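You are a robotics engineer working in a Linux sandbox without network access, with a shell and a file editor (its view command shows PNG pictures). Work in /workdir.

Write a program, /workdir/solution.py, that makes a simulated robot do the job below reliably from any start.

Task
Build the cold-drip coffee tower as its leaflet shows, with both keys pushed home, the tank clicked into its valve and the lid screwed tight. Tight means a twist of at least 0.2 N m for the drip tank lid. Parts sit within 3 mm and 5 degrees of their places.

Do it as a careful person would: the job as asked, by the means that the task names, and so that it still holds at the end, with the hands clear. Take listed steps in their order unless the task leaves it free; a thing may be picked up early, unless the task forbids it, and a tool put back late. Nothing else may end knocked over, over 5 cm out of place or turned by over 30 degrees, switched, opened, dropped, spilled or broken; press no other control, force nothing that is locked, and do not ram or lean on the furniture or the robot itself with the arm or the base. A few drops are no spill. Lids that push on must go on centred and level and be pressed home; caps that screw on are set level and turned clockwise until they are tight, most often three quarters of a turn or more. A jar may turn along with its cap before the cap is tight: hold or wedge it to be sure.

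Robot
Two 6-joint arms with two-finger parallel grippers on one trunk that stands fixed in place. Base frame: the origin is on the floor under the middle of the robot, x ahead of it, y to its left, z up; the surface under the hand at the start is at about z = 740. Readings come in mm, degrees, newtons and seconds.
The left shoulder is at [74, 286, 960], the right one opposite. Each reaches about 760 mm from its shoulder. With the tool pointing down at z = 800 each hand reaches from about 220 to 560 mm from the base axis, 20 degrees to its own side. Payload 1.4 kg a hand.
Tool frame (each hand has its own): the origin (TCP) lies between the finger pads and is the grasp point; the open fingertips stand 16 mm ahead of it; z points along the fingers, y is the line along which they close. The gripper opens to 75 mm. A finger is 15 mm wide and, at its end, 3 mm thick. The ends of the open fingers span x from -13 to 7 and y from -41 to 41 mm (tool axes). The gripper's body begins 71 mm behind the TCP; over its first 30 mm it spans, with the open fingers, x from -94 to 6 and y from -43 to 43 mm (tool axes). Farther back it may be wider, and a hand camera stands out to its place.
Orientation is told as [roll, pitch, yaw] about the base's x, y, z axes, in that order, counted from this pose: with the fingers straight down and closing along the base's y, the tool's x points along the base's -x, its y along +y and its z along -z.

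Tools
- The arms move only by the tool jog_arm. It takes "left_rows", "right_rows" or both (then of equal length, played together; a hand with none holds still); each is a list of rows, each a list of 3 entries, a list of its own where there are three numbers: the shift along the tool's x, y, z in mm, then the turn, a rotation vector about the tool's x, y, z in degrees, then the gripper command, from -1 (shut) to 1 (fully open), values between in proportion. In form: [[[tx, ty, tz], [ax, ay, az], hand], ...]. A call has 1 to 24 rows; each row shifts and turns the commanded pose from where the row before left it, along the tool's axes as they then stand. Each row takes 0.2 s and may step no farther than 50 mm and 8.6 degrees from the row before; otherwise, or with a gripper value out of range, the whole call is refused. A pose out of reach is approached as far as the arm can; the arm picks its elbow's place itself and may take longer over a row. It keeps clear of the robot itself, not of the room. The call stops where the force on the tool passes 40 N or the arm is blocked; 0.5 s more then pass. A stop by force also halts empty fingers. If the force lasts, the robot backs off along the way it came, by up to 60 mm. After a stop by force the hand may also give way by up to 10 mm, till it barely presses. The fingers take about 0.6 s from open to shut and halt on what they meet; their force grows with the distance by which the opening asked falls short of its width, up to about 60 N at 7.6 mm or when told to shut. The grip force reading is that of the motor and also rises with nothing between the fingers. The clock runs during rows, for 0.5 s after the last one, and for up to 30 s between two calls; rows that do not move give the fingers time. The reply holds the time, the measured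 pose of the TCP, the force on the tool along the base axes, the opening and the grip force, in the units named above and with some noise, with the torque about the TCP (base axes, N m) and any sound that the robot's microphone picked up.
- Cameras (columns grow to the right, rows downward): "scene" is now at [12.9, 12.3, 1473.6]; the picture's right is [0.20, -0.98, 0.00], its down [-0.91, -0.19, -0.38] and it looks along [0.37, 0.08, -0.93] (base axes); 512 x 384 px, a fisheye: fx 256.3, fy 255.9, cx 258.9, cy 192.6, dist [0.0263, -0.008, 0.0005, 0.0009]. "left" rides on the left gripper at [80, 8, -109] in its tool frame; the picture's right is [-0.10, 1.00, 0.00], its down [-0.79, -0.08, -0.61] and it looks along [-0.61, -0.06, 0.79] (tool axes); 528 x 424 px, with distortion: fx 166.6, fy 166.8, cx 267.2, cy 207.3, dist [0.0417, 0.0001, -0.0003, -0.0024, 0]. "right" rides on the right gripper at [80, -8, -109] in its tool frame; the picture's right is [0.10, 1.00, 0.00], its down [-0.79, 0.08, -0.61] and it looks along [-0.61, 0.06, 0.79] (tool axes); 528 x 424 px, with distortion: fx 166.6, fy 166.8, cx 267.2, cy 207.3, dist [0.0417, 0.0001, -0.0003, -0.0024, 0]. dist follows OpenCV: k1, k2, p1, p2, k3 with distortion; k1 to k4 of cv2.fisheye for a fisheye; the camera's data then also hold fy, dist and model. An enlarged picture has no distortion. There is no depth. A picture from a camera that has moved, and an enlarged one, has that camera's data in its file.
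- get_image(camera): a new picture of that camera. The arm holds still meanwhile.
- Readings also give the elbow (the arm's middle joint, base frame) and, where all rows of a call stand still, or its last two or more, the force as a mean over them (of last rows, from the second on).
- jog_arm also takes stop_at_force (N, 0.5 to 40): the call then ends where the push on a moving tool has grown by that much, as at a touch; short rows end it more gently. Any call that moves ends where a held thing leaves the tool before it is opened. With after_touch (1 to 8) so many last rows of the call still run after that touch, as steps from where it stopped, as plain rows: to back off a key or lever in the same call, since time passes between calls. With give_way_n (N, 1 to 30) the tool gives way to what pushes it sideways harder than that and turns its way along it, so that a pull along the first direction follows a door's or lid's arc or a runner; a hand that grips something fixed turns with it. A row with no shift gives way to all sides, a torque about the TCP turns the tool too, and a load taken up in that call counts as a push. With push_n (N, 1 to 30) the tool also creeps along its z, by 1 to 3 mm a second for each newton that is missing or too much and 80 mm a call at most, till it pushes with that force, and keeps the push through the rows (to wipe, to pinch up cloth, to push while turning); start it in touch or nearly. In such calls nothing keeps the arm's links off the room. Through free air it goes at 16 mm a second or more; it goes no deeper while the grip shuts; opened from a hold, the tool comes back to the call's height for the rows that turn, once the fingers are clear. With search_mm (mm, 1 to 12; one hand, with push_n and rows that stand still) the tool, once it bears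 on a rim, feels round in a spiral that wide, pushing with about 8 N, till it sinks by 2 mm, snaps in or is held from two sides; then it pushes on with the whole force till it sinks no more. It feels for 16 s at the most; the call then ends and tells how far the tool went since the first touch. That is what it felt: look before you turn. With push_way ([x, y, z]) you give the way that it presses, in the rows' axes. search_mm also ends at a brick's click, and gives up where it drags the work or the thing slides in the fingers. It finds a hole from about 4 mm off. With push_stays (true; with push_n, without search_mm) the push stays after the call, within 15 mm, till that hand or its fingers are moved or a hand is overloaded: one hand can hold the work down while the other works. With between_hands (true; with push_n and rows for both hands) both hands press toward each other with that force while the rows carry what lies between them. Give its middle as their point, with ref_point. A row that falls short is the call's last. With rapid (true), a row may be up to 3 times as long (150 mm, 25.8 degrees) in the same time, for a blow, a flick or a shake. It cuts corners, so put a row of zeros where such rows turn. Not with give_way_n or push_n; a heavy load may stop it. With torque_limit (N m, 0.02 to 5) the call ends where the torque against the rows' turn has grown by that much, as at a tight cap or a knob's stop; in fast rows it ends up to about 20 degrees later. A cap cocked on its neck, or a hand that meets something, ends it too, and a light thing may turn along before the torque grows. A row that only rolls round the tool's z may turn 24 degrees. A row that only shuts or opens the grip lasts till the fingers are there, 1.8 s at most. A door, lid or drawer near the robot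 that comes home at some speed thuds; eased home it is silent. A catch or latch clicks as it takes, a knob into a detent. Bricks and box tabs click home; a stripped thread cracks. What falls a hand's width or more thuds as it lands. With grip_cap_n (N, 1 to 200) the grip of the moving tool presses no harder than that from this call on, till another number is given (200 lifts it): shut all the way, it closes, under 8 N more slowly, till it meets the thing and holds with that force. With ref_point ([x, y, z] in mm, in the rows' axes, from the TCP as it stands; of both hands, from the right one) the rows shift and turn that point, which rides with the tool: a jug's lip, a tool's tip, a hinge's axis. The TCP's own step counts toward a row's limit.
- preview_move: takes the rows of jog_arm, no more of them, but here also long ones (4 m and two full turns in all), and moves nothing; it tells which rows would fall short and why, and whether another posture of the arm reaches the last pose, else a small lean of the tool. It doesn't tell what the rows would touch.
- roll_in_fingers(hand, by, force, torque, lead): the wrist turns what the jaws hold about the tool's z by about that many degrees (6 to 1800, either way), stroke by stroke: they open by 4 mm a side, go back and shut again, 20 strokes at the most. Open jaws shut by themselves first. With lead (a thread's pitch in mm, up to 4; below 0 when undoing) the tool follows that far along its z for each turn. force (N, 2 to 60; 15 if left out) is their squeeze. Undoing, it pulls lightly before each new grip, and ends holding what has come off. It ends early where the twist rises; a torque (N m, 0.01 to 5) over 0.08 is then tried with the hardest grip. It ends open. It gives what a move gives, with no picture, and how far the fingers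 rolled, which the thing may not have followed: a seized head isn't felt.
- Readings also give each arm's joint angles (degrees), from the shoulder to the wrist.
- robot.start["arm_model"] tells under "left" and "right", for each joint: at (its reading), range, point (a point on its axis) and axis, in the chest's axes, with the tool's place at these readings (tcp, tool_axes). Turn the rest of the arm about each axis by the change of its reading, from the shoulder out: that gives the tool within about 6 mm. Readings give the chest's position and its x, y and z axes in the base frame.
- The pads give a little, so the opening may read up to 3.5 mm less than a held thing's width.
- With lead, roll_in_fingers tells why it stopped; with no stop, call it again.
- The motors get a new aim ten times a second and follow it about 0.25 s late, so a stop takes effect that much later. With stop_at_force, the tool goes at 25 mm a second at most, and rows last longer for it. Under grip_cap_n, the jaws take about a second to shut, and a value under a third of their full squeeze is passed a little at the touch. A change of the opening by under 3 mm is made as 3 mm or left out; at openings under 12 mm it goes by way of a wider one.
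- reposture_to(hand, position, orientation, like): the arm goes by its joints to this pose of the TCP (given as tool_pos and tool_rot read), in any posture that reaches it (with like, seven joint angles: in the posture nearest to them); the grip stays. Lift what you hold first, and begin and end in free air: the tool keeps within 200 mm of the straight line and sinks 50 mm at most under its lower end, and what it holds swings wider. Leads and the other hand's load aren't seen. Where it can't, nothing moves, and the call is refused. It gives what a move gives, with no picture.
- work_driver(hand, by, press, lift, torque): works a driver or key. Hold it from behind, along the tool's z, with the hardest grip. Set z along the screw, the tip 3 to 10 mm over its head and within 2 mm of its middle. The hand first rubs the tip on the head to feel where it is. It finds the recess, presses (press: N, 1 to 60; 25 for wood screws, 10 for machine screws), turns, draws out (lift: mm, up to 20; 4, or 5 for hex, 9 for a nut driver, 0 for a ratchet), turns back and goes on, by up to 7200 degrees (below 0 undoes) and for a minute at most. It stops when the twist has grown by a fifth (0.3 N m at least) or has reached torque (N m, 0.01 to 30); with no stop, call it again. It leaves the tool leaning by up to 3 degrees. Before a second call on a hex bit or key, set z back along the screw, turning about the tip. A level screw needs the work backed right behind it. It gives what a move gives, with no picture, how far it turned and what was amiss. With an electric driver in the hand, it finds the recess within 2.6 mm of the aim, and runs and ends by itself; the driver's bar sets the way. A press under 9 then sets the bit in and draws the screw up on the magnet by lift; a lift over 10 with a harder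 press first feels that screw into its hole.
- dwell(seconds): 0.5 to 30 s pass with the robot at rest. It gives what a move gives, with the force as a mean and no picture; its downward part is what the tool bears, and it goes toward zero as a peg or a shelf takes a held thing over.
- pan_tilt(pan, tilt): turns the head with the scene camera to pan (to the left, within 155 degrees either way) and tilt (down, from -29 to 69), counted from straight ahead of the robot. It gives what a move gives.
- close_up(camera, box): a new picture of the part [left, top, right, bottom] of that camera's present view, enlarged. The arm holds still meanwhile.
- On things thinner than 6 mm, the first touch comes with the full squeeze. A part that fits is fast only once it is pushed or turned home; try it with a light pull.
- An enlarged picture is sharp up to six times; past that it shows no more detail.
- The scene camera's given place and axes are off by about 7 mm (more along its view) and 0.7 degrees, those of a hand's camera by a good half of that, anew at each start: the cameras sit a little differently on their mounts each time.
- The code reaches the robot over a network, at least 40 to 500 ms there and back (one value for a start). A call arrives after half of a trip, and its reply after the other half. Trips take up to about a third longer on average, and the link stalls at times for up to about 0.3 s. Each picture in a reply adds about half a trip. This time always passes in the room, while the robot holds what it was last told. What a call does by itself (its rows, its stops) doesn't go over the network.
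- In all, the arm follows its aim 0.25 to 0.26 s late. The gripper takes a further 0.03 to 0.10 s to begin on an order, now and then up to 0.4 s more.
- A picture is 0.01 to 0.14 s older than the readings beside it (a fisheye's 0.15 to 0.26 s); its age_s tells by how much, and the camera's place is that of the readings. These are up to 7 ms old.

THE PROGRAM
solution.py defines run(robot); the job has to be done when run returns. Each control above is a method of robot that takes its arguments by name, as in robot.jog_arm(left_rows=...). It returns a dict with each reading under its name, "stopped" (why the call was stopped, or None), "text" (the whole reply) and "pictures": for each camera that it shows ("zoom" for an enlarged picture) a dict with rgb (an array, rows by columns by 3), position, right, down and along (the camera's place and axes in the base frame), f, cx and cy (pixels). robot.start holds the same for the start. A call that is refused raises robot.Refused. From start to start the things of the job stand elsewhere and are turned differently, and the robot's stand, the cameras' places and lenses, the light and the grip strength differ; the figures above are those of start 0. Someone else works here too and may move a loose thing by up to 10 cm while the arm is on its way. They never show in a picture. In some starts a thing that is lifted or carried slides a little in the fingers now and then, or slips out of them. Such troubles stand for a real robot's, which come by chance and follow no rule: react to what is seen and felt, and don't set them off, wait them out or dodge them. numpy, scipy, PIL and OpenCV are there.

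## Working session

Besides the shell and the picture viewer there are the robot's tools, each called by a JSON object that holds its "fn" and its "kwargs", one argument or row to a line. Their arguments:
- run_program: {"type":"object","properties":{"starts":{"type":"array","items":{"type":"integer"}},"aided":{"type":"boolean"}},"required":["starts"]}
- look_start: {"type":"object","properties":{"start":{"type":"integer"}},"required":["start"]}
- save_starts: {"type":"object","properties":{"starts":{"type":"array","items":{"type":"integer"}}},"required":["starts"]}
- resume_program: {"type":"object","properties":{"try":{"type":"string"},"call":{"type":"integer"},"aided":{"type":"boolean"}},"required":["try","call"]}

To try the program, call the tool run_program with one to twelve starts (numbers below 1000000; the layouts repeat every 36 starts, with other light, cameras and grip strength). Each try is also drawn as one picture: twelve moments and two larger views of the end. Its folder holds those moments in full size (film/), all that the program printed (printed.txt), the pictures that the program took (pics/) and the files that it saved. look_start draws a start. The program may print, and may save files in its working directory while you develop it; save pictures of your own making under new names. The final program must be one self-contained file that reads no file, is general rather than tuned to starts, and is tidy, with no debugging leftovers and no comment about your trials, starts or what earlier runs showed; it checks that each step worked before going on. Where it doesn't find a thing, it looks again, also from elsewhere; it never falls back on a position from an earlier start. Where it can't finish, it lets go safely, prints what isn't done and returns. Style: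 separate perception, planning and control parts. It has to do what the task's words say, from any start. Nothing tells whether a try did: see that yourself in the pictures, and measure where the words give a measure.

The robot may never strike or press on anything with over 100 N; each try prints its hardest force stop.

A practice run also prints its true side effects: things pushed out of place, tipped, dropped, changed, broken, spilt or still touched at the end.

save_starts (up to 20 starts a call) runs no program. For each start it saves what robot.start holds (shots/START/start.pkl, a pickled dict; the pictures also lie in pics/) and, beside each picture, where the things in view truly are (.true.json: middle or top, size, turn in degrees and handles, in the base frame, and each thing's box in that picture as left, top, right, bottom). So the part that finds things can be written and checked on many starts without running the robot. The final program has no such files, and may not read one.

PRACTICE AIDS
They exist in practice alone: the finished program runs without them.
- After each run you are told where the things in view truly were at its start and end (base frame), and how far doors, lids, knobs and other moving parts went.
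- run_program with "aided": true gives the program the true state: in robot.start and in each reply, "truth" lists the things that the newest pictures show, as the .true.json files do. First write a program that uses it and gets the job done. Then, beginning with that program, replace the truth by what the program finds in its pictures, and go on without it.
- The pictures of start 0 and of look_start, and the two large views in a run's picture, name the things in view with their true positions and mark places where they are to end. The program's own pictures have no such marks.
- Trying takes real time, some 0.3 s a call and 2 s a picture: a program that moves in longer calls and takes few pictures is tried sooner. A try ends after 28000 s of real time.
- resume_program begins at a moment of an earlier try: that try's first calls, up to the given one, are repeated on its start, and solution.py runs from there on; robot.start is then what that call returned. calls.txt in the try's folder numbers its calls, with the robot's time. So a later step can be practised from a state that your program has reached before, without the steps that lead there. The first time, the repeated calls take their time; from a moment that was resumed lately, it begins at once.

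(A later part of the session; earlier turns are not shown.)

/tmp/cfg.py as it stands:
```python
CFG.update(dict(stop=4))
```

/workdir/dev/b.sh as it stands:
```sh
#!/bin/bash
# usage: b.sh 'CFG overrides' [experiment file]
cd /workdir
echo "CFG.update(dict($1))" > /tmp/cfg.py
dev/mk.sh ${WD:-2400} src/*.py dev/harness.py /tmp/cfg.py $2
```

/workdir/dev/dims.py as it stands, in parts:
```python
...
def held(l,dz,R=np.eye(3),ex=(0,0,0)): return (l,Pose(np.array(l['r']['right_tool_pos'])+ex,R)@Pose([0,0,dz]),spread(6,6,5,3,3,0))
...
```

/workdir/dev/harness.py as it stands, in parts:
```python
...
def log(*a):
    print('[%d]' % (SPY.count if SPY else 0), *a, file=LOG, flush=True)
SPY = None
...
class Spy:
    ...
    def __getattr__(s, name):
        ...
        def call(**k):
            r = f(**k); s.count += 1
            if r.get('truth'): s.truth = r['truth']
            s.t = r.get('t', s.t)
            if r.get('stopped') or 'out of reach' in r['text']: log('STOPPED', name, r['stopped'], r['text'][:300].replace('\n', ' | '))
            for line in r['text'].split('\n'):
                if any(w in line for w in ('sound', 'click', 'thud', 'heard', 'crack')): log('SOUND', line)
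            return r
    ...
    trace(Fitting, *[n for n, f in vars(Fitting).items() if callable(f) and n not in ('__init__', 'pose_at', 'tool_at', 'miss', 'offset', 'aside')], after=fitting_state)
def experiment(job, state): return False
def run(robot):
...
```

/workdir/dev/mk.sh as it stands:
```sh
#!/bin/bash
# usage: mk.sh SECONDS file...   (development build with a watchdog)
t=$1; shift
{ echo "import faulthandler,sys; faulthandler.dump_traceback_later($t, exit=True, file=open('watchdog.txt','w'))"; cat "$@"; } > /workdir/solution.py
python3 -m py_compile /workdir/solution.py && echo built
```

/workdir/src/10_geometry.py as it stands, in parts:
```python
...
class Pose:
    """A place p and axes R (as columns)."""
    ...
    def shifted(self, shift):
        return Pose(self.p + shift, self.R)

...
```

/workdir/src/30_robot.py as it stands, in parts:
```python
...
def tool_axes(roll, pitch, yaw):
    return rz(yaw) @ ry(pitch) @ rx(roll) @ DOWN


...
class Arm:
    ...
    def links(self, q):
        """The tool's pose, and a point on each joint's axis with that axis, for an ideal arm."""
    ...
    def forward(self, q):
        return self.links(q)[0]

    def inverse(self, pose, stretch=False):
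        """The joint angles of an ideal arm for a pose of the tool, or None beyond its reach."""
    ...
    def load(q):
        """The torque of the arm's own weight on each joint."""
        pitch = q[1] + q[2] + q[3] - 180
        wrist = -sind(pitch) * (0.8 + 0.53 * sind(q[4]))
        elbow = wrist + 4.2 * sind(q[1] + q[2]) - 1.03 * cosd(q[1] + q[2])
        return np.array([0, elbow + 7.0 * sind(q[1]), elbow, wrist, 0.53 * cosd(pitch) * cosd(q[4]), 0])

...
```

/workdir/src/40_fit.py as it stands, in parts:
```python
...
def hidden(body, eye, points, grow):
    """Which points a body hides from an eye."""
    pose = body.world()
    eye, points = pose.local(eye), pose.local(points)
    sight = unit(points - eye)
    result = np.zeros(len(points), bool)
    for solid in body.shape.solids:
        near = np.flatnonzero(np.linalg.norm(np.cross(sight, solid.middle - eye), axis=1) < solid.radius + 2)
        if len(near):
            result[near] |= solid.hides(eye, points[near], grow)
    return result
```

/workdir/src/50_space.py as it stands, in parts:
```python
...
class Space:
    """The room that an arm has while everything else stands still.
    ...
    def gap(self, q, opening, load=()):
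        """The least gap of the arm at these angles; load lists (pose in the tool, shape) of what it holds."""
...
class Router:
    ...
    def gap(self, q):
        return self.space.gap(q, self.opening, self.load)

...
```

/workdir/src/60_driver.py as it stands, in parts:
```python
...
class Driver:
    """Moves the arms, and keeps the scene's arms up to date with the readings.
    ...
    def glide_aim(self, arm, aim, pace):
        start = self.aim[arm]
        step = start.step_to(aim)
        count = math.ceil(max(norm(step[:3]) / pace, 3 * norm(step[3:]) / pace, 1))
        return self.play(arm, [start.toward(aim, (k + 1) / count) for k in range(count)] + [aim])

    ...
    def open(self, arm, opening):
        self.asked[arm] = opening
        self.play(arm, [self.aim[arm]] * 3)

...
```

```bash
cd /workdir/runs; cut -c1-200 015_start0/printed.txt | head -135
```

```text
arrive [-1.3  -1.8  -0.1   0.27  0.31  0.26] [ 0.49  0.23 -0.42  0.6   0.54  0.53]
 dwell [-1.4  -1.8  -0.3   0.33  0.27  0.33] [ 0.55  0.22 -0.37  0.55  0.67  0.58] [-0.3, -1.2, 0.0]
 dwell [-1.4  -1.7  -0.3   0.33  0.27  0.33] [ 0.53  0.21 -0.36  0.55  0.66  0.57] [0.1, -0.9, 0.4]
 dwell [-1.4  -1.7  -0.3   0.33  0.27  0.33] [ 0.53  0.21 -0.36  0.55  0.66  0.57] [0.8, -0.4, 0.6]
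 dwell [-1.4  -1.6  -0.3   0.33  0.27  0.33] [ 0.52  0.2  -0.34  0.55  0.65  0.56] [1.1, -1.4, -0.2]
step [-0.4  -1.36  3.17 -0.02 -0.34 -0.07] [ 0.3  -0.35 -0.24  0.29  0.27  0.08]
   corr [-0.6  -0.06  0.97 -0.17 -0.13 -0.06] [ 0.01 -0.3   0.19 -0.09 -0.09  0.01] cmd [-0.24  0.28  0.19 -0.23 -0.22 -0.06]
   corr [-1.2   0.84 -2.83  0.18  0.47 -0.06] [-0.07  0.22  0.19  0.09 -0.15 -0.05] cmd [-0.25  0.52  0.04 -0.16 -0.14 -0.07]
   corr [ 1.   -0.16 -1.53 -0.07  0.04 -0.06] [-0.12  0.32  0.03 -0.35 -0.18 -0.09] cmd [-0.19  0.34 -0.12 -0.23 -0.02 -0.02]
   corr [ 0.7   0.04 -0.73 -0.12 -0.05 -0.06] [-0.12  0.12  0.1  -0.32 -0.18 -0.09] cmd [-0.1   0.09 -0.14  0.05  0.12  0.05]
step [ 1.47 -1.81 -0.   -0.32 -0.4   0.04] [ 0.12  0.15  0.1  -0.75  0.05  0.16]
   corr [-1.43  0.19 -2.2   0.13  0.38 -0.06] [ 0.05  0.13  0.19  0.08 -0.07  0.04] cmd [-0.1  -0.12 -0.08  0.6  -0.04 -0.13]
   corr [-1.43  1.49 -2.    0.32  0.39  0.06] [-0.05  0.04  0.19  0.27  0.06 -0.04] cmd [-0.13 -0.22 -0.24  0.54  0.02 -0.16]
   corr [-0.13  0.69 -0.2   0.22  0.22 -0.04] [-0.07  0.11 -0.22  0.41 -0.01 -0.13] cmd [-0.09 -0.25 -0.39  0.32 -0.03 -0.13]
   corr [ 0.07 -0.01  0.2   0.12  0.05 -0.04] [ 0.02  0.06 -0.16  0.2   0.05 -0.06] cmd [-0.04 -0.34 -0.21 -0.01 -0.02 -0.03]
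step [-1.65 -0.14 -0.95  0.12  0.05 -0.04] [ 0.2  -0.16  0.34 -0.09  0.16  0.08]
   corr [ 0.45 -0.84  0.25  0.02 -0.12  0.06] [ 0.14  0.09 -0.11 -0.08  0.19  0.11] cmd [-0.16  0.13 -0.27  0.07 -0.13 -0.06]
   corr [ 0.45 -0.74  0.35  0.02 -0.12  0.06] [ 0.13  0.07 -0.11 -0.06  0.18  0.1 ] cmd [-0.27  0.05 -0.19  0.14 -0.28 -0.15]
   corr [ 0.95  0.46  0.45  0.02 -0.12  0.06] [-0.1   0.03 -0.09 -0.04  0.03 -0.08] cmd [-0.37 -0.01 -0.1   0.18 -0.43 -0.22]
   corr [ 0.05 -0.24  0.15  0.07 -0.04 -0.04] [ 0.06  0.02 -0.06  0.04  0.08 -0.03] cmd [-0.29 -0.03 -0.03  0.22 -0.45 -0.16]
dither 0.4 [-0.38 -0.73  0.98 -0.05 -0.09 -0.1 ] [ 0.12 -0.13 -0.05  0.08  0.01  0.02]
dither 0.4 [-0.16 -0.17  0.26 -0.12 -0.05 -0.16] [-0.03 -0.09  0.09 -0.1  -0.18 -0.1 ]
dither 0.4 [-0.51  0.09 -1.03  0.17  0.13  0.06] [0.08 0.1  0.04 0.06 0.15 0.06]
dither 0.8 [-1.   -0.58  0.37 -0.02  0.12 -0.16] [ 0.11 -0.09 -0.05  0.23 -0.1   0.01]
dither 0.8 [-0.59 -0.16 -0.88  0.1   0.17 -0.1 ] [ 0.06  0.1   0.    0.09 -0.03 -0.03]
dither 0.8 [-0.32 -0.27 -0.88  0.1   0.17 -0.  ] [ 0.07  0.16 -0.06  0.1   0.04  0.05]
down [ 0.7  -1.1   0.9   0.17  0.13  0.06] [ 0.16  0.34 -0.66  0.53  0.2   0.12] [1.1, -0.3, 0.6]
down [-0.3  -0.6   0.9   0.17  0.13  0.06] [ 0.17  0.09 -0.41  0.52  0.21  0.13] [0.8, -0.6, 0.2]
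down [ 0.1  -0.8   2.5  -0.05 -0.09 -0.  ] [ 0.11 -0.12 -0.42  0.44  0.07  0.09] [0.2, -0.4, 0.0]
down [ 0.8  -0.9   2.3  -0.05 -0.09 -0.  ] [ 0.07  0.02 -0.52  0.4   0.04  0.05] [-0.7, 0.4, 1.0]
down [ 0.6  -0.5   1.5   0.05  0.09  0.  ] [ 0.02  0.12 -0.54  0.52  0.01  0.02] [-1.0, -0.6, 0.1]
down [ 1.4  -1.3   3.1  -0.03 -0.21  0.06] [ 0.12  0.04 -0.69  0.45  0.18  0.09] [-0.5, -0.1, 0.4]
arrive [ 0.2  -2.9   1.9  -0.08 -0.11  0.1 ] [ 0.46 -0.14 -0.19 -0.01  0.55  0.24]
 dwell [ 0.1  -3.1   1.4  -0.1  -0.02  0.1 ] [ 0.49 -0.05 -0.17 -0.13  0.58  0.32] [0.1, -0.8, 0.0]
 dwell [ 0.2  -3.    1.4  -0.1  -0.02  0.1 ] [ 0.47 -0.04 -0.19 -0.11  0.56  0.32] [-0.4, 0.0, 0.0]
 dwell [ 0.2  -3.    1.4  -0.1  -0.02  0.1 ] [ 0.47 -0.04 -0.19 -0.11  0.56  0.32] [0.2, -0.1, 0.6]
 dwell [ 0.2  -3.    1.4  -0.1  -0.02  0.1 ] [ 0.47 -0.04 -0.19 -0.11  0.56  0.32] [-0.5, -0.7, -0.2]
step [-0.95 -1.68  1.1  -0.09 -0.09 -0.  ] [ 0.29 -0.18  0.14 -0.26  0.28  0.21]
   corr [-0.55 -0.68 -0.   -0.12  0.08  0.  ] [ 0.11  0.07  0.12 -0.46  0.1   0.35] cmd [-0.23  0.14 -0.11  0.21 -0.23 -0.17]
   corr [ 0.75 -0.28  0.5  -0.1   0.02  0.1 ] [ 0.02  0.1  -0.12 -0.25  0.11  0.28] cmd [-0.32  0.09 -0.21  0.58 -0.31 -0.45]
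   corr [ 0.85 -0.18 -0.   -0.11  0.05  0.1 ] [-0.    0.21 -0.12 -0.35  0.09  0.32] cmd [-0.34  0.   -0.11  0.77 -0.4  -0.67]
   corr [ 0.85 -0.18 -0.   -0.11  0.05  0.  ] [-0.02  0.25 -0.19 -0.3  -0.03  0.29] cmd [-0.33 -0.17 -0.01  1.06 -0.47 -0.93]
step [ 2.19  0.19  2.02 -0.18 -0.15 -0.  ] [-0.14  0.12 -0.51 -0.08 -0.15  0.31]
   corr [-0.31 -0.51  0.22 -0.09 -0.09 -0.1 ] [ 0.06  0.07  0.02 -0.33 -0.04  0.14] cmd [ 0.11 -0.1   0.41  0.06  0.12 -0.24]
   corr [-0.31 -0.51  0.12 -0.09 -0.08 -0.1 ] [ 0.06  0.09  0.02 -0.35 -0.04  0.15] cmd [ 0.06 -0.15  0.39  0.32  0.15 -0.36]
   corr [-0.51 -0.21 -2.68  0.35  0.29  0.  ] [ 0.09  0.07  0.02  0.82  0.12 -0.61] cmd [ 0.01 -0.23  0.38  0.6   0.19 -0.48]
   corr [-0.21 -0.71  0.22 -0.14  0.17  0.2 ] [ 0.13  0.03  0.14 -0.49  0.32  0.49] cmd [-0.07 -0.28  0.36 -0.05  0.09  0.  ]
step [-0.27 -1.3  -1.18 -0.15  0.2   0.2 ] [ 0.23  0.32  0.18 -0.85  0.41  0.55]
   corr [-0.07 -0.1  -1.48  0.08  0.11 -0.2 ] [-0.01  0.26 -0.12  0.14 -0.2  -0.17] cmd [-0.18 -0.26 -0.14  0.68 -0.33 -0.44]
   corr [-0.17 -0.3  -1.58  0.06  0.19 -0.2 ] [ 0.02  0.29 -0.12  0.09 -0.18 -0.07] cmd [-0.17 -0.46 -0.05  0.57 -0.17 -0.31]
   corr [1.23 0.2  0.92 0.19 0.06 0.2 ] [-0.02 -0.28 -0.29  1.01  0.2  -0.38] cmd [-0.19 -0.69  0.05  0.49 -0.03 -0.25]
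   corr [ 0.73 -0.3   2.62 -0.18 -0.59  0.09] [ 0.03 -0.18 -0.02 -0.5   0.12  0.11] cmd [-0.17 -0.47  0.28 -0.32 -0.18  0.05]
dither 0.4 [-0.09 -0.82 -1.17  0.15  0.24 -0.2 ] [ 0.11  0.14 -0.23  0.57 -0.08 -0.24]
dither 0.4 [ 1.24 -0.97  0.43 -0.11  0.03  0.  ] [ 0.09  0.26 -0.35 -0.16  0.08  0.29]
dither 0.4 [ 1.15 -0.7  -0.73 -0.05  0.2   0.2 ] [ 0.09  0.31 -0.19 -0.19  0.28  0.29]
dither 0.8 [ 0.68 -0.92 -1.59  0.2  -0.01  0.1 ] [ 0.16  0.2  -0.16  0.39  0.28 -0.42]
dither 0.8 [ 1.13 -0.56 -1.5   0.12  0.33  0.01] [ 0.05  0.33 -0.38  0.47  0.06 -0.08]
dither 0.8 [ 1.79 -1.01 -0.57  0.01 -0.06 -0.  ] [ 0.09  0.41 -0.47  0.04  0.09 -0.04]
down [ 0.4   0.8  -0.3   0.05  0.21  0.  ] [-0.14  0.02 -0.12  0.35 -0.14 -0.03] [0.2, 0.0, 0.8]
down [ 1.1   0.3   1.4   0.02 -0.11 -0.  ] [-0.09 -0.11 -0.31  0.43 -0.08 -0.12] [1.5, 0.2, 0.1]
down [ 1.    0.1   1.6   0.01 -0.03 -0.1 ] [-0.07 -0.12 -0.39  0.54 -0.17 -0.07] [-0.8, 0.1, 1.1]
down [ 1.5   0.4   1.7   0.03 -0.2  -0.  ] [-0.11 -0.13 -0.39  0.51 -0.11 -0.2 ] [-0.5, 0.9, 0.3]
down [ 1.3   0.4   2.4   0.01 -0.09 -0.  ] [-0.11 -0.3  -0.39  0.7  -0.11 -0.11] [-1.9, 0.4, -0.4]
down [ 1.6   0.2   2.    0.02 -0.17 -0.  ] [-0.09 -0.18 -0.43  0.61 -0.08 -0.17] [-0.3, -0.1, 0.5]
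press 797.0 [424.1 135.5 799.6] [ 1.1   0.5   2.6  -0.08  0.05  0.07] [-0.2, 0.9, 0.3] [0.0, 0.0, -0.03]
press 794.0 [425.9 135.2 796.9] [ 2.9   0.2   2.9  -0.18 -0.13  0.17] [0.0, 0.1, 0.1] [-0.05, 0.02, -0.02]
press 791.0 [425.6 134.3 794.4] [ 2.6  -0.7   3.4  -0.23 -0.21  0.07] [0.4, 0.4, 2.1] [0.0, 0.05, -0.02]
press 788.0 [425.6 134.6 791.3] [ 2.6  -0.4   3.3  -0.23 -0.21  0.07] [4.4, -0.9, 0.3] [0.02, 0.04, 0.0]
press 785.0 [425.5 134.9 787.7] [ 2.5  -0.1   2.7  -0.18 -0.13  0.17] [0.3, 0.4, 0.1] [0.0, 0.02, -0.01]
press 782.0 [425.3 134.9 785.3] [ 2.3  -0.1   3.3  -0.23 -0.21  0.17] [-0.8, 1.1, 1.9] [0.04, 0.06, 0.02]
press 779.0 [425.1 134.6 784.6] [ 2.1  -0.4   5.6  -0.23 -0.21  0.07] [0.5, 1.2, 5.1] [0.0, 0.11, -0.04]
press 776.0 [425.3 135.  784.4] [ 2.3   0.    8.4  -0.23 -0.21  0.07] [-1.4, 0.4, 4.7] [0.01, 0.05, 0.0]
press 773.0 [425.3 134.8 784.2] [ 2.3  -0.2  11.2  -0.23 -0.21  0.17] [-0.7, 0.8, 6.7] [0.04, 0.06, -0.02]
press 770.0 [425.3 134.8 783.9] [ 2.3  -0.2  13.9  -0.23 -0.21  0.17] [-2.3, 2.0, 8.4] [-0.01, 0.07, 0.0]
press 767.0 [425.5 134.8 783.6] [ 2.5  -0.2  16.6  -0.23 -0.21  0.17] [-3.0, 2.0, 11.2] [0.06, 0.06, -0.04]
press 764.0 [425.4 134.6 783.4] [ 2.4  -0.4  19.4  -0.23 -0.21  0.07] [-3.5, 1.5, 11.1] [0.07, 0.15, -0.01]
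press 761.0 [425.4 134.5 783.2] [ 2.4  -0.5  22.2  -0.23 -0.21  0.07] [-3.7, 1.4, 13.1] [0.06, 0.15, -0.01]
press 758.0 [425.6 134.7 782.7] [ 2.6  -0.3  24.7  -0.23 -0.21  0.17] [-4.3, 1.7, 15.5] [0.09, 0.2, -0.03]
STOP stopped in row 12 (left hand): the force on the tool changed by as much as was asked; the commanded pose now lies on the row's line, as far along as the tool got []
touch [426.7 135.  785.3] t: 137.2
left_tool_pos: [426.7, 135.0, 785.3]
left_tool_rot: [-0.1, -20.4, -29.8]
left_wrist_force: [1.4, 0.0, -0.4]
left_torque: [0.04, 0.0, -0.02]
left_opening: 0.0
left_grasp_force: 42.2
left_joint angles: [24.0, 32.6, 0.0, 109.5, 17.6, 87.9, -5.4]
left_elbow: [208.0, 233.8, 1182.1]
right_tool_pos: [169.3, -558.8, 982.1]
right_tool_rot: [-0.2, 0.0, -60.2]
right_wrist_force: [-0.7, 0.2, -0.6]
right_torque: [0.0, 0.03, 0.0]
right_opening: 74.9
right_grasp_force: 0.0
right_joint angles: [-66.1, 11.4, 0.0, 91.5, 77.0, 90.2, -5.9]
right_elbow: [89.1, -365.9, 1218.9]
left joints allow a turn about the tool's z of: [110.0, -130.0]
chest position: [0.2, -0.1, 959.9]
chest axes: [[1.0, 0.0, 0.0], [0.0, 1.0, 0.0], [0.0, 0.0, 1.0]]
head pan, tilt: [11.7, 67.8]
stopped in row 12 (left hand): the force on the tool changed by as much as was asked; the commanded pose now lies on the row's line, as far along as the tool got
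back [-2.7   1.5  -4.7   0.27  0.65 -0.13]
push [422.  134.1 783.6] t: 141.2
left_tool_pos: [422.0, 134.1, 783.6]
left_tool_rot: [0.0, -20.1, -30.3]
left_wrist_force: [-1.2, 0.9, 7.6]
left_mean force: [-0.86, 0.84, 6.4]
left_torque: [0.05, 0.07, 0.0]
left_opening: 0.0
left_grasp_force: 41.9
left_joint angles: [24.4, 32.3, 0.0, 110.4, 17.3, 88.0, -5.5]
left_elbow: [206.9, 233.0, 1182.9]
right_tool_pos: [169.3, -558.8, 982.1]
right_tool_rot: [-0.2, 0.0, -60.2]
right_wrist_force: [-0.9, 0.6, -0.1]
right_mean force: [-0.12, 0.37, -0.3]
right_torque: [0.02, 0.01, -0.01]
right_opening: 74.9
right_grasp_force: 0.1
right_joint angles: [-66.1, 11.4, 0.0, 91.5, 77.0, 90.2, -5.9]
right_elbow: [89.1, -365.9, 1218.9]
left joints allow a turn about the tool's z of: [110.0, -130.0]
chest position: [0.1, -0.1, 959.9]
chest axes: [[1.0, 0.0, 0.0001], [0.0, 1.0, 0.0], [-0.0001, 0.0, 1.0]]
head pan, tilt: [11.7, 67.8]
back [ -5.5    1.3  -14.7    0.44   1.13   0.03]
search [419.3 136.1 783.5] t: 161.5
left_tool_pos: [419.3, 136.1, 783.5]
left_tool_rot: [-0.4, -20.1, -29.9]
left_wrist_force: [-1.2, 1.2, 9.8]
left_mean force: [-2.83, 1.24, 10.13]
left_torque: [0.04, 0.07, 0.04]
left_opening: 0.0
left_grasp_force: 42.6
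left_joint angles: [24.1, 31.8, 0.0, 111.3, 17.0, 87.6, -5.4]
```

View /workdir/runs/016_start0/fits/0088_gauge_26.jpg

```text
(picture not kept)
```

```bash
cd /workdir && python3 - <<'E'
p='src/40_fit.py';s=open(p).read()
s=s.replace('''        if len(near):
            result[near]''','''        if len(near) and (solid.normals @ eye - solid.offsets).max() > 12:
            result[near]''')
s=s.replace('"""Which points a body hides from an eye."""','"""Which points a body hides from an eye; the piece of it that bears the camera hides none."""')
open(p,'w').write(s)
p='dev/harness.py';s=open(p).read()
s=s.replace('''def experiment(job''','''_play = Driver.play
QLOG = open('q.txt', 'w')
def play(s, arm, aims, **k):
    r = _play(s, arm, aims, **k); a = s.aim[arm]
    a = arm.inverse(a, stretch=True) if isinstance(a, Pose) else a
    print(SPY.count, arm.side, (arm.held.name.replace(' ', '_') if arm.held else '-'), len(aims), *['%.3f' % v for v in np.r_[a, arm.q, s.reply[arm.name + '_wrist_force'], s.reply[arm.name + '_torque']]], file=QLOG, flush=True)
    return r
Driver.play = play
def experiment(job''')
open(p,'w').write(s)
E
cat > dev/ex9.py <<'E'
def experiment(job,state):
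    d,sc=job.driver,job.scene;a=sc.left;rng=np.random.default_rng(0)
    def go(q,n=1,hold=0):
        q0=a.inverse(d.aim[a],stretch=True);d.play(a,[a.forward(q0+(q-q0)*(k+1)/n) for k in range(n)]+[a.forward(q)]*hold)
    for pose in (Pose((400,120,930),tool_axes(0,-35,-30)),Pose((430,70,960),tool_axes(0,-85,-70))):
        q=a.inverse(pose);go(q,14);log('POSE')
        for sg in (1,-1):
            for k in range(8):
                go(a.inverse(d.aim[a])+sg*0.22)
        for k in range(14):
            t=a.inverse(pose.shifted(rng.uniform(-3,3,3)));dq=t-a.q
            go(t+0.42*np.clip(dq/0.1,-1,1),2);log('ff',a.reading.p-a.forward(t).p,np.round(a.q-t,2).tolist())
    d.asked[a]=0
    for tilt in (50,):
        pose=Pose((310,200,800),tool_axes(0,-tilt,-15));go(a.inverse(pose.shifted(Z*120)),10);go(a.inverse(pose),6)
        d.glide_aim(a,pose.shifted(-Z*50),5);q0=a.q.copy();log('touch',a.reading.p)
        tool,pts,ax=a.links(q0);J=np.cross(ax,(tool(Z*12)-pts)/1000)
        for F in ([0,0,-4],[0,0,-8],[2,0,-8],[-2,0,-8],[0,2,-8],[0,-2,-8],[0,0,-14],[0,4,-14],[0,-4,-14],[0,0,-20],[0,0,-26],[0,0,-4]):
            go(q0+np.degrees(J@F/np.array([80,80,80,10,10,10])),3,3);log('press',F,a.reading.p,np.round(a.q-q0,2).tolist(),d.reply['left_mean force'] if 'left_mean force' in d.reply else '')
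        go(a.inverse(pose),4)
    return True
E
dev/b.sh '' dev/ex9.py; python3 -c "
import json
for t in json.load(open('/workdir/shots/0/pics/000_scene.true.json'))['things']: print(t['name'],t['centre'],t['size'],t['yaw'])" | head -8
```

```text
built
coffee tower base [423.0, 50.0, 752.0] [200.0, 120.0, 24.0] -102.0
stepped upright [498.0, 222.0, 754.0] [56.0, 12.0, 276.0] -84.0
tusk key [268.0, 73.0, 751.0] [42.0, 16.0, 22.0] -132.0
stepped upright [489.0, 309.0, 754.0] [56.0, 12.0, 276.0] -84.0
tusk key [299.0, -306.0, 751.0] [42.0, 16.0, 22.0] -90.0
wide shelf [465.0, 399.0, 753.0] [180.0, 58.0, 10.0] 6.0
narrow shelf [585.0, 41.0, 745.0] [180.0, 44.0, 10.0] 103.0
coffee carafe [452.0, -119.0, 776.0] [58.0, 58.0, 72.0] -176.0
```

{"fn": "run_program", "kwargs": {
  "starts": [0]
}}

```text
start 0: the program ran to its end; ended at 82 s after 78 calls; force stops 0; side effects: none; picture: runs/017_start0/film.png
truly, at the start (base frame, mm): coffee tower base middle [423.0, 50.0, 752.0], turned -102.0 degrees; stepped upright middle [498.0, 222.0, 754.0], turned -84.0 degrees; tusk key middle [268.0, 73.0, 751.0], turned -132.0 degrees; stepped upright middle [489.0, 309.0, 754.0], turned -84.0 degrees; tusk key middle [299.0, -306.0, 751.0], turned -90.0 degrees; wide shelf middle [465.0, 399.0, 753.0], turned 6.0 degrees; narrow shelf middle [585.0, 41.0, 745.0], turned 103.0 degrees; coffee carafe middle [452.0, -119.0, 776.0], turned -176.0 degrees; carafe funnel middle [262.0, -143.0, 749.0], turned -26.0 degrees; grounds chamber middle [421.0, -281.0, 780.0], turned 135.0 degrees; mesh filter middle [589.0, -154.0, 777.0], turned -10.0 degrees; drip spreader middle [280.0, -29.0, 748.0], turned 138.0 degrees; drip valve middle [548.0, -466.0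, 762.0], turned 79.0 degrees; drip tank middle [357.0, -170.0, 769.0], turned 179.0 degrees; drip tank lid middle [414.0, -379.0, 747.0], turned -89.0 degrees; draining block middle [540.0, -305.0, 749.0], turned -90.0 degrees
truly, at the end (base frame, mm): coffee tower base middle [423.0, 50.0, 752.0], turned -102.0 degrees; stepped upright middle [498.0, 222.0, 754.0], turned -84.0 degrees; tusk key middle [268.0, 73.0, 751.0], turned -132.0 degrees; stepped upright middle [489.0, 309.0, 754.0], turned -84.0 degrees; tusk key middle [299.0, -306.0, 751.0], turned -90.0 degrees; wide shelf middle [465.0, 399.0, 753.0], turned 6.0 degrees; narrow shelf middle [585.0, 41.0, 745.0], turned 103.0 degrees; coffee carafe middle [452.0, -119.0, 776.0], turned -176.0 degrees; carafe funnel middle [262.0, -143.0, 749.0], turned -26.0 degrees; grounds chamber middle [421.0, -281.0, 780.0], turned 135.0 degrees; mesh filter middle [589.0, -154.0, 777.0], turned -10.0 degrees; drip spreader middle [280.0, -29.0, 748.0], turned 138.0 degrees; drip valve middle [548.0, -466.0, 762.0], turned 79.0 degrees; drip tank middle [357.0, -170.0, 769.0], turned 179.0 degrees; drip tank lid middle [414.0, -379.0, 747.0], turned -89.0 degrees; batten rest middle [472.0, 313.0, 744.0], turned -84.0 degrees
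```

```bash
cd /workdir/runs/017_start0; cat printed.txt | tail -5; cut -c1-200 log.txt; python3 - <<'E'
import numpy as np
np.set_printoptions(precision=2,suppress=True,linewidth=200)
D=np.array([[float(x) for x in l.split()[4:]] for l in open('q.txt')])
for k in list(range(0,17))+list(range(31,48)): print(k,D[k,:6]-D[k,6:12], D[k,6:12]-D[k-1,6:12])
E
```

```text
[1] POSE
[18] ff [ 0.5 -0.8  1.1] [0.26, -0.19, 0.13, -0.36, 0.41, -0.1]
[19] ff [-1.2  1.8 -0.2] [-0.29, -0.31, 0.33, 0.1, -0.36, -0.24]
[20] ff [ 1.8 -2.   0.8] [0.31, 0.32, -0.46, -0.08, 0.47, 0.26]
[21] ff [ 0.4  0.7 -0.8] [-0.19, -0.01, 0.24, -0.33, -0.22, -0.16]
[22] ff [-1.6 -1.6 -0.7] [0.49, 0.03, 0.05, 0.11, 0.48, 0.39]
[23] ff [-0.1  0.4  0.8] [-0.1, -0.24, 0.16, -0.12, -0.11, 0.01]
[24] ff [ 0.3 -1.9  0.3] [0.17, 0.02, 0.03, -0.34, -0.11, 0.15]
[25] ff [0.5 1.1 1.7] [-0.09, -0.06, -0.38, 0.54, 0.14, -0.24]
[26] ff [-1.1 -2.9  0.7] [0.34, 0.05, -0.22, 0.18, -0.21, 0.28]
[27] ff [ 0.   0.9 -0.9] [-0.18, -0.02, 0.24, -0.2, -0.22, -0.31]
[28] ff [-0.6 -0.9 -1.2] [0.16, 0.05, 0.23, -0.28, 0.05, 0.22]
[29] ff [0.5 1.1 1.2] [-0.25, -0.1, -0.19, 0.3, -0.26, -0.37]
[30] ff [-2.4  0.7 -1. ] [0.15, -0.18, 0.26, 0.31, 0.2, 0.11]
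[31] ff [-0.9 -0.9 -1.5] [0.07, 0.09, 0.22, -0.21, -0.18, 0.3]
[32] POSE
[49] ff [1.6 1.4 2.5] [-0.34, -0.08, -0.35, 0.11, -0.54, -0.43]
[50] ff [-0.5 -1.5 -1.2] [0.27, 0.25, 0.17, -0.58, 0.44, 0.75]
[51] ff [-1.3  1.7 -2.8] [-0.26, 0.22, 0.48, -0.48, -0.26, 0.16]
[52] ff [ 0.1 -0.8  0. ] [0.12, -0.01, -0.16, 0.34, -0.05, -0.53]
[53] ff [ 0.2 -1.3  0.2] [0.11, 0.2, -0.35, 0.18, -0.2, 0.22]
[54] ff [2.9 3.1 0.3] [-0.56, 0.17, -0.31, 0.17, -0.33, -0.58]
[55] ff [-1.3 -0.6  1.4] [0.17, -0.41, 0.3, -0.12, 0.26, 0.21]
[56] ff [0.4 1.8 1.3] [-0.27, -0.34, 0.03, 0.32, -0.06, -0.07]
[57] ff [ 0.1  1.6 -2. ] [-0.32, 0.44, 0.22, -0.74, -0.43, -0.07]
[58] ff [-0.7 -0.7 -1.2] [0.05, 0.22, -0.04, -0.01, -0.16, 0.39]
[59] ff [1.8 1.9 1.9] [-0.35, 0.01, -0.02, -0.62, -0.26, -0.35]
[60] ff [-0.5 -1.7  0. ] [0.27, 0.06, -0.07, -0.03, 0.16, 0.2]
[61] ff [ 1.2  1.2 -0.4] [-0.22, 0.24, -0.0, -0.41, -0.12, -0.19]
[62] ff [-1.6 -0.8 -1.6] [0.14, 0.08, 0.17, 0.02, 0.02, 0.47]
[64] STOPPED jog_arm None t: 69.0 | left_tool_pos: [320.0, 195.0, 822.7] | left_tool_rot: [-0.3, -50.2, -14.7] | left_wrist_force: [-0.5, -0.1, 1.5] | left_torque: [0.0, 0.07, 0.0] | left_opening: 0.0
[65] STOPPED jog_arm None t: 70.1 | left_tool_pos: [318.8, 195.5, 820.1] | left_tool_rot: [-0.2, -49.9, -14.8] | left_wrist_force: [-0.2, 0.3, 1.4] | left_torque: [-0.06, 0.03, -0.02] | left_opening: 
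[65] touch [318.8 195.5 820.1]
[66] STOPPED jog_arm None t: 70.9 | left_tool_pos: [318.8, 195.5, 820.1] | left_tool_rot: [-0.2, -49.9, -14.8] | left_wrist_force: [-0.4, -0.7, 1.6] | left_torque: [0.0, 0.02, 0.03] | left_opening: 0.
[66] press [0, 0, -4] [318.8 195.5 820.1] [0.0, 0.0, 0.0, 0.0, 0.0, 0.0] 
[67] STOPPED jog_arm None t: 71.8 | left_tool_pos: [318.8, 195.5, 820.1] | left_tool_rot: [-0.2, -49.9, -14.8] | left_wrist_force: [-0.1, -0.6, 0.9] | left_torque: [0.03, 0.01, 0.0] | left_opening: 0.
[67] press [0, 0, -8] [318.8 195.5 820.1] [0.0, 0.0, 0.0, 0.0, 0.0, 0.0] 
[68] STOPPED jog_arm None t: 72.7 | left_tool_pos: [318.8, 195.6, 820.1] | left_tool_rot: [-0.2, -49.9, -14.8] | left_wrist_force: [0.3, 0.0, 0.5] | left_torque: [-0.02, -0.02, 0.01] | left_opening: 0
[68] press [2, 0, -8] [318.8 195.6 820.1] [-0.03, -0.01, 0.01, -0.0, -0.02, -0.02] 
[69] STOPPED jog_arm None t: 73.5 | left_tool_pos: [318.7, 195.6, 820.1] | left_tool_rot: [-0.2, -49.9, -14.8] | left_wrist_force: [0.0, -0.3, 0.5] | left_torque: [0.02, 0.03, 0.01] | left_opening: 0.
[69] press [-2, 0, -8] [318.7 195.6 820.1] [-0.01, -0.04, 0.03, 0.01, -0.01, -0.01] 
[70] STOPPED jog_arm None t: 74.4 | left_tool_pos: [318.7, 195.6, 820.1] | left_tool_rot: [-0.2, -49.9, -14.8] | left_wrist_force: [0.2, -0.2, 0.4] | left_torque: [0.03, 0.02, 0.0] | left_opening: 0.0
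[70] press [0, 2, -8] [318.7 195.6 820.1] [-0.01, -0.04, 0.03, 0.01, -0.01, -0.01] 
[71] STOPPED jog_arm None t: 75.2 | left_tool_pos: [318.7, 195.6, 820.0] | left_tool_rot: [-0.2, -49.9, -14.8] | left_wrist_force: [-0.5, -0.3, 1.5] | left_torque: [0.02, 0.04, 0.04] | left_opening: 0
[71] press [0, -2, -8] [318.7 195.6 820. ] [-0.01, 0.01, 0.04, -0.05, -0.01, -0.01] 
[72] STOPPED jog_arm None t: 76.2 | left_tool_pos: [318.7, 194.7, 819.6] | left_tool_rot: [-0.2, -50.0, -15.0] | left_wrist_force: [-2.9, 1.9, 2.8] | left_torque: [0.04, 0.06, -0.03] | left_opening: 0
[72] press [0, 0, -14] [318.7 194.7 819.6] [0.15, 0.29, 0.1, -0.5, -0.03, -0.05] 
[73] STOPPED jog_arm None t: 77.1 | left_tool_pos: [318.7, 195.6, 819.3] | left_tool_rot: [-0.2, -49.9, -14.8] | left_wrist_force: [0.0, 0.2, 0.6] | left_torque: [-0.01, 0.01, 0.02] | left_opening: 0.
[73] press [0, 4, -14] [318.7 195.6 819.3] [-0.01, 0.3, 0.11, -0.41, -0.01, -0.01] 
[74] STOPPED jog_arm None t: 78.0 | left_tool_pos: [318.7, 195.6, 819.3] | left_tool_rot: [-0.2, -49.9, -14.8] | left_wrist_force: [-0.1, -0.4, 0.1] | left_torque: [-0.04, 0.02, 0.0] | left_opening: 0
[74] press [0, -4, -14] [318.7 195.6 819.3] [-0.01, 0.3, 0.11, -0.41, -0.01, -0.01] 
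[75] STOPPED jog_arm None t: 78.8 | left_tool_pos: [318.7, 195.6, 819.3] | left_tool_rot: [-0.2, -49.9, -14.8] | left_wrist_force: [0.0, 0.0, 0.9] | left_torque: [-0.01, 0.02, 0.0] | left_opening: 0.0
[75] press [0, 0, -20] [318.7 195.6 819.3] [-0.01, 0.3, 0.11, -0.41, -0.01, -0.01] 
[76] STOPPED jog_arm None t: 79.7 | left_tool_pos: [318.7, 195.6, 819.3] | left_tool_rot: [-0.2, -49.9, -14.8] | left_wrist_force: [-0.4, -1.0, 0.9] | left_torque: [-0.01, 0.03, 0.02] | left_opening: 
[76] press [0, 0, -26] [318.7 195.6 819.3] [-0.01, 0.3, 0.11, -0.41, -0.01, -0.01] 
[77] STOPPED jog_arm None t: 80.6 | left_tool_pos: [318.7, 195.6, 819.3] | left_tool_rot: [-0.2, -49.9, -14.8] | left_wrist_force: [-0.2, 0.8, 1.0] | left_torque: [0.03, 0.02, 0.0] | left_opening: 0.0
[77] press [0, 0, -4] [318.7 195.6 819.3] [-0.01, 0.3, 0.11, -0.41, -0.01, -0.01] 
[78] STOPPED jog_arm None t: 81.4 | left_tool_pos: [318.7, 195.6, 819.3] | left_tool_rot: [-0.2, -49.9, -14.8] | left_wrist_force: [-1.0, 0.0, 0.8] | left_torque: [0.03, 0.04, -0.01] | left_opening: 0
0 [-0.17 -0.16  0.36 -0.59 -0.28 -0.38] [  1.98  10.82 -52.81  56.82  -9.26  -8.73]
1 [-0.05  0.08  0.1  -0.21  0.04  0.01] [ 0.1  -0.01  0.48 -0.17 -0.1  -0.17]
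2 [-0.1   0.3  -0.07 -0.    0.21  0.19] [ 0.27 -0.    0.39  0.02  0.05  0.04]
3 [ 0.11  0.45 -0.01  0.15  0.29  0.07] [0.01 0.06 0.17 0.06 0.14 0.34]
4 [0.06 0.49 0.03 0.24 0.06 0.24] [0.27 0.18 0.17 0.13 0.45 0.05]
5 [-0.07  0.28  0.05 -0.   -0.09 -0.07] [0.35 0.43 0.2  0.46 0.37 0.53]
6 [ 0.22  0.49 -0.27  0.36  0.26  0.2 ] [-0.07  0.01  0.54 -0.14 -0.13 -0.06]
7 [ 0.01  0.27 -0.2   0.28  0.    0.33] [0.43 0.44 0.15 0.3  0.48 0.1 ]
8 [ 0.15  0.32 -0.11  0.5   0.17  0.13] [ 0.08  0.17  0.13 -0.    0.05  0.41]
9 [ 0.    0.14 -0.35  0.26 -0.06 -0.11] [-0.07 -0.04  0.02  0.02  0.01  0.02]
10 [-0.04 -0.06 -0.25  0.1  -0.23 -0.26] [-0.18 -0.02 -0.32 -0.06 -0.05 -0.07]
11 [-0.22 -0.26 -0.22 -0.09 -0.33 -0.11] [-0.04 -0.02 -0.25 -0.03 -0.13 -0.37]
12 [-0.11 -0.45 -0.23 -0.15 -0.12 -0.3 ] [-0.33 -0.03 -0.2  -0.16 -0.42 -0.03]
13 [-0.1  -0.32 -0.26 -0.12 -0.1  -0.  ] [-0.22 -0.35 -0.2  -0.25 -0.24 -0.52]
14 [-0.17 -0.09 -0.41  0.04 -0.37 -0.19] [-0.16 -0.45 -0.06 -0.39  0.05 -0.03]
15 [-0.02 -0.12 -0.37 -0.14 -0.03 -0.2 ] [-0.37 -0.19 -0.26 -0.03 -0.56 -0.22]
16 [ 0.03 -0.04 -0.54 -0.12  0.02 -0.2 ] [-0.27 -0.3  -0.05 -0.24 -0.27 -0.21]
31 [-0.11  0.53  0.41 -1.12 -0.03  0.3 ] [-13.57   8.46  21.47 -75.97 -54.13  -5.96]
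32 [ 0.07  0.29  0.07  0.16  0.17 -0.02] [ 0.04  0.46  0.56 -1.05  0.02  0.54]
33 [ 0.06  0.32  0.27 -0.17  0.34  0.23] [ 0.23  0.19  0.02  0.55  0.06 -0.03]
34 [ 0.13  0.48  0.02 -0.36 -0.02  0.28] [0.15 0.06 0.47 0.4  0.58 0.17]
35 [ 0.14  0.03  0.01  0.67  0.12 -0.15] [ 0.21  0.67  0.22 -0.8   0.08  0.65]
36 [0.11 0.13 0.14 0.15 0.15 0.14] [ 0.25  0.12  0.1   0.73  0.19 -0.07]
37 [ 0.21 -0.01  0.15  0.15  0.24  0.17] [0.12 0.37 0.2  0.22 0.13 0.19]
38 [ 0.14 -0.02  0.27  0.07  0.26  0.19] [0.29 0.23 0.11 0.3  0.2  0.2 ]
39 [ 0.2   0.25  0.2  -0.    0.41  0.4 ] [ 0.15 -0.05  0.29  0.29  0.07  0.01]
40 [ 0.03  0.06  0.03 -0.31  0.23  0.17] [-0.05 -0.03 -0.05  0.09 -0.05  0.01]
41 [-0.19 -0.05  0.02 -0.4  -0.18 -0.02] [-0.   -0.1  -0.21 -0.13  0.19 -0.03]
42 [-0.17 -0.08 -0.13 -0.31 -0.33 -0.29] [-0.24 -0.2  -0.07 -0.3  -0.06  0.05]
43 [-0.23 -0.05 -0.38 -0.18 -0.51 -0.13] [-0.15 -0.25  0.03 -0.35 -0.05 -0.38]
44 [-0.22 -0.35 -0.17 -0.08  0.02 -0.04] [-0.23  0.07 -0.43 -0.33 -0.74 -0.31]
45 [-0.21 -0.43 -0.24  0.11 -0.04 -0.23] [-0.24 -0.13 -0.15 -0.41 -0.16 -0.03]
46 [-0.22 -0.53 -0.29  0.14 -0.25 -0.19] [-0.21 -0.12 -0.17 -0.25 -0.01 -0.26]
47 [-0.38 -0.09 -0.33 -0.15 -0.39 -0.13] [-0.06 -0.67 -0.17  0.07 -0.08 -0.28]
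```

```bash
cd /workdir && python3 - <<'E'
p='dev/harness.py';s=open(p).read()
s=s.replace("r['text'][:300].replace('\\n', ' | '))","[l for l in r['text'].split('\\n') if not l.startswith(('left', 'right', 'chest', 'head', 't:')) or 'reach' in l])")
open(p,'w').write(s)
E
cat > dev/ex9.py <<'E'
def experiment(job,state):
    d,sc=job.driver,job.scene;a=sc.left;rng=np.random.default_rng(0)
    def go(q,n=1,hold=0):
        q0=a.inverse(d.aim[a],stretch=True);d.play(a,[a.forward(q0+(q-q0)*(k+1)/n) for k in range(n)]+[a.forward(q)]*hold)
    d.asked[a]=0
    pose=Pose((310,200,800),tool_axes(0,-50,-15));log(a.inverse(pose),Space(sc,a).gap(a.inverse(pose),0));go(a.inverse(pose.shifted(Z*120)),10);go(a.inverse(pose),6)
    for pose in (Pose((430,125,800),tool_axes(0,-45,-60)),):
        log(a.inverse(pose))
        go(a.inverse(pose.shifted(Z*120)),10);go(a.inverse(pose),6)
        d.glide_aim(a,pose.shifted(-Z*28),5);q0=a.q.copy();log('touch',a.reading.p)
        tool,pts,ax=a.links(q0);J=np.cross(ax,(tool(Z*12)-pts)/1000)
        for F in ([0,0,-4],[0,0,-8],[2,0,-8],[-2,0,-8],[0,2,-8],[0,-2,-8],[0,0,-14],[0,3,-14],[0,-3,-14],[0,0,-20],[0,0,-26],[0,0,-4]):
            go(q0+np.degrees(J@F/np.array([80,80,80,10,10,10])),3,2);log('press',F,a.reading.p,np.round(a.q-q0,2).tolist(),d.reply.get('left_mean force'),d.reply['left_wrist_force'])
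        go(a.inverse(pose),4)
    return True
E
dev/b.sh '' dev/ex9.py
```

```text
built
```

{"fn": "run_program", "kwargs": {
  "starts": [0]
}}

```text
start 0: the program ran to its end; ended at 33 s after 18 calls; force stops 0; side effects: none; picture: runs/018_start0/film.png
truly, at the start (base frame, mm): coffee tower base middle [423.0, 50.0, 752.0], turned -102.0 degrees; stepped upright middle [498.0, 222.0, 754.0], turned -84.0 degrees; tusk key middle [268.0, 73.0, 751.0], turned -132.0 degrees; stepped upright middle [489.0, 309.0, 754.0], turned -84.0 degrees; tusk key middle [299.0, -306.0, 751.0], turned -90.0 degrees; wide shelf middle [465.0, 399.0, 753.0], turned 6.0 degrees; narrow shelf middle [585.0, 41.0, 745.0], turned 103.0 degrees; coffee carafe middle [452.0, -119.0, 776.0], turned -176.0 degrees; carafe funnel middle [262.0, -143.0, 749.0], turned -26.0 degrees; grounds chamber middle [421.0, -281.0, 780.0], turned 135.0 degrees; mesh filter middle [589.0, -154.0, 777.0], turned -10.0 degrees; drip spreader middle [280.0, -29.0, 748.0], turned 138.0 degrees; drip valve middle [548.0, -466.0, 762.0], turned 79.0 degrees; drip tank middle [357.0, -170.0, 769.0], turned 179.0 degrees; drip tank lid middle [414.0, -379.0, 747.0], turned -89.0 degrees; draining block middle [540.0, -305.0, 749.0], turned -90.0 degrees
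truly, at the end (base frame, mm): coffee tower base middle [423.0, 50.0, 752.0], turned -102.0 degrees; stepped upright middle [498.0, 222.0, 754.0], turned -84.0 degrees; tusk key middle [268.0, 73.0, 751.0], turned -132.0 degrees; stepped upright middle [489.0, 309.0, 754.0], turned -84.0 degrees; tusk key middle [299.0, -306.0, 751.0], turned -90.0 degrees; wide shelf middle [465.0, 399.0, 753.0], turned 6.0 degrees; narrow shelf middle [585.0, 41.0, 745.0], turned 103.0 degrees; coffee carafe middle [452.0, -119.0, 776.0], turned -176.0 degrees; carafe funnel middle [262.0, -143.0, 749.0], turned -26.0 degrees; grounds chamber middle [421.0, -281.0, 780.0], turned 135.0 degrees; mesh filter middle [589.0, -154.0, 777.0], turned -10.0 degrees; drip spreader middle [280.0, -29.0, 748.0], turned 138.0 degrees; drip valve middle [548.0, -466.0, 762.0], turned 79.0 degrees; drip tank middle [357.0, -170.0, 769.0], turned 179.0 degrees; drip tank lid middle [414.0, -379.0, 747.0], turned -89.0 degrees; batten rest middle [472.0, 313.0, 744.0], turned -84.0 degrees
```

```bash
cd /workdir/runs/018_start0; cut -c1-400 log.txt
```

```text
[0] [ 25.7   0.9 171.8 -42.1  98.2   6.9] -1.3344615661010266
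[2] STOPPED jog_arm None ["left hand out of reach, approached as far as the arm can: row 5 (row 5: the arm would meet the robot's body; short by 7.0 mm and 0.0 degrees)"]
[2] [ 17.   25.2 127.5  -9.   61.2 -33.4]
[5] touch [437.1 122.2 787.3]
[6] press [0, 0, -4] [438.  122.9 787.6] [-0.19, 0.03, -0.01, -0.18, -0.17, 0.02] [-0.5, -0.42, 4.62] [-0.7, -0.3, 5.7]
[7] press [0, 0, -8] [437.4 122.9 786.2] [-0.09, 0.19, 0.07, -0.28, 0.03, -0.05] [0.43, 0.27, 10.23] [-0.3, -0.1, 10.4]
[8] press [2, 0, -8] [438.5 123.8 786.7] [-0.26, 0.16, 0.16, -0.63, 0.04, 0.05] [-2.67, 1.14, 10.66] [-3.0, 1.8, 11.7]
[9] press [-2, 0, -8] [436.1 122.7 785.9] [-0.13, 0.19, 0.11, -0.08, -0.29, -0.07] [1.62, -0.13, 9.53] [1.5, -1.1, 9.4]
[10] press [0, 2, -8] [438.2 125.3 785.8] [-0.46, 0.24, 0.12, -0.33, -0.06, -0.26] [-1.48, -1.43, 10.44] [-1.1, -0.7, 10.3]
[11] press [0, -2, -8] [437.  121.7 786.6] [-0.06, 0.2, 0.11, -0.44, -0.39, -0.18] [-1.01, 2.58, 9.46] [-1.4, 2.5, 9.8]
[12] press [0, 0, -14] [435.5 123.3 784.2] [-0.12, 0.41, -0.04, 0.29, -0.15, -0.28] [0.22, 0.3, 15.62] [0.8, 0.9, 14.9]
[13] press [0, 3, -14] [436.3 126.1 783.8] [-0.44, 0.41, -0.15, 0.68, 0.03, -0.51] [-0.09, -3.22, 12.78] [-0.3, -3.8, 13.6]
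[14] press [0, -3, -14] [435.  121.8 784.5] [0.06, 0.4, -0.04, 0.24, -0.24, -0.19] [-0.6, 2.73, 14.42] [-0.1, 2.5, 14.1]
[15] press [0, 0, -20] [432.7 125.4 780.9] [-0.27, 0.63, 0.31, 0.37, -0.1, -0.3] [0.28, -0.58, 20.08] [0.3, -1.0, 20.5]
[16] press [0, 0, -26] [430.7 126.2 776.6] [-0.2, 1.24, 0.08, 0.93, 0.13, -0.44] [2.02, -2.14, 21.79] [2.1, -1.2, 21.4]
[17] press [0, 0, -4] [438.1 122.5 787.5] [-0.2, 0.15, -0.35, 0.37, -0.43, -0.5] [-0.24, 0.18, 5.21] [-1.1, 1.5, 6.7]
```

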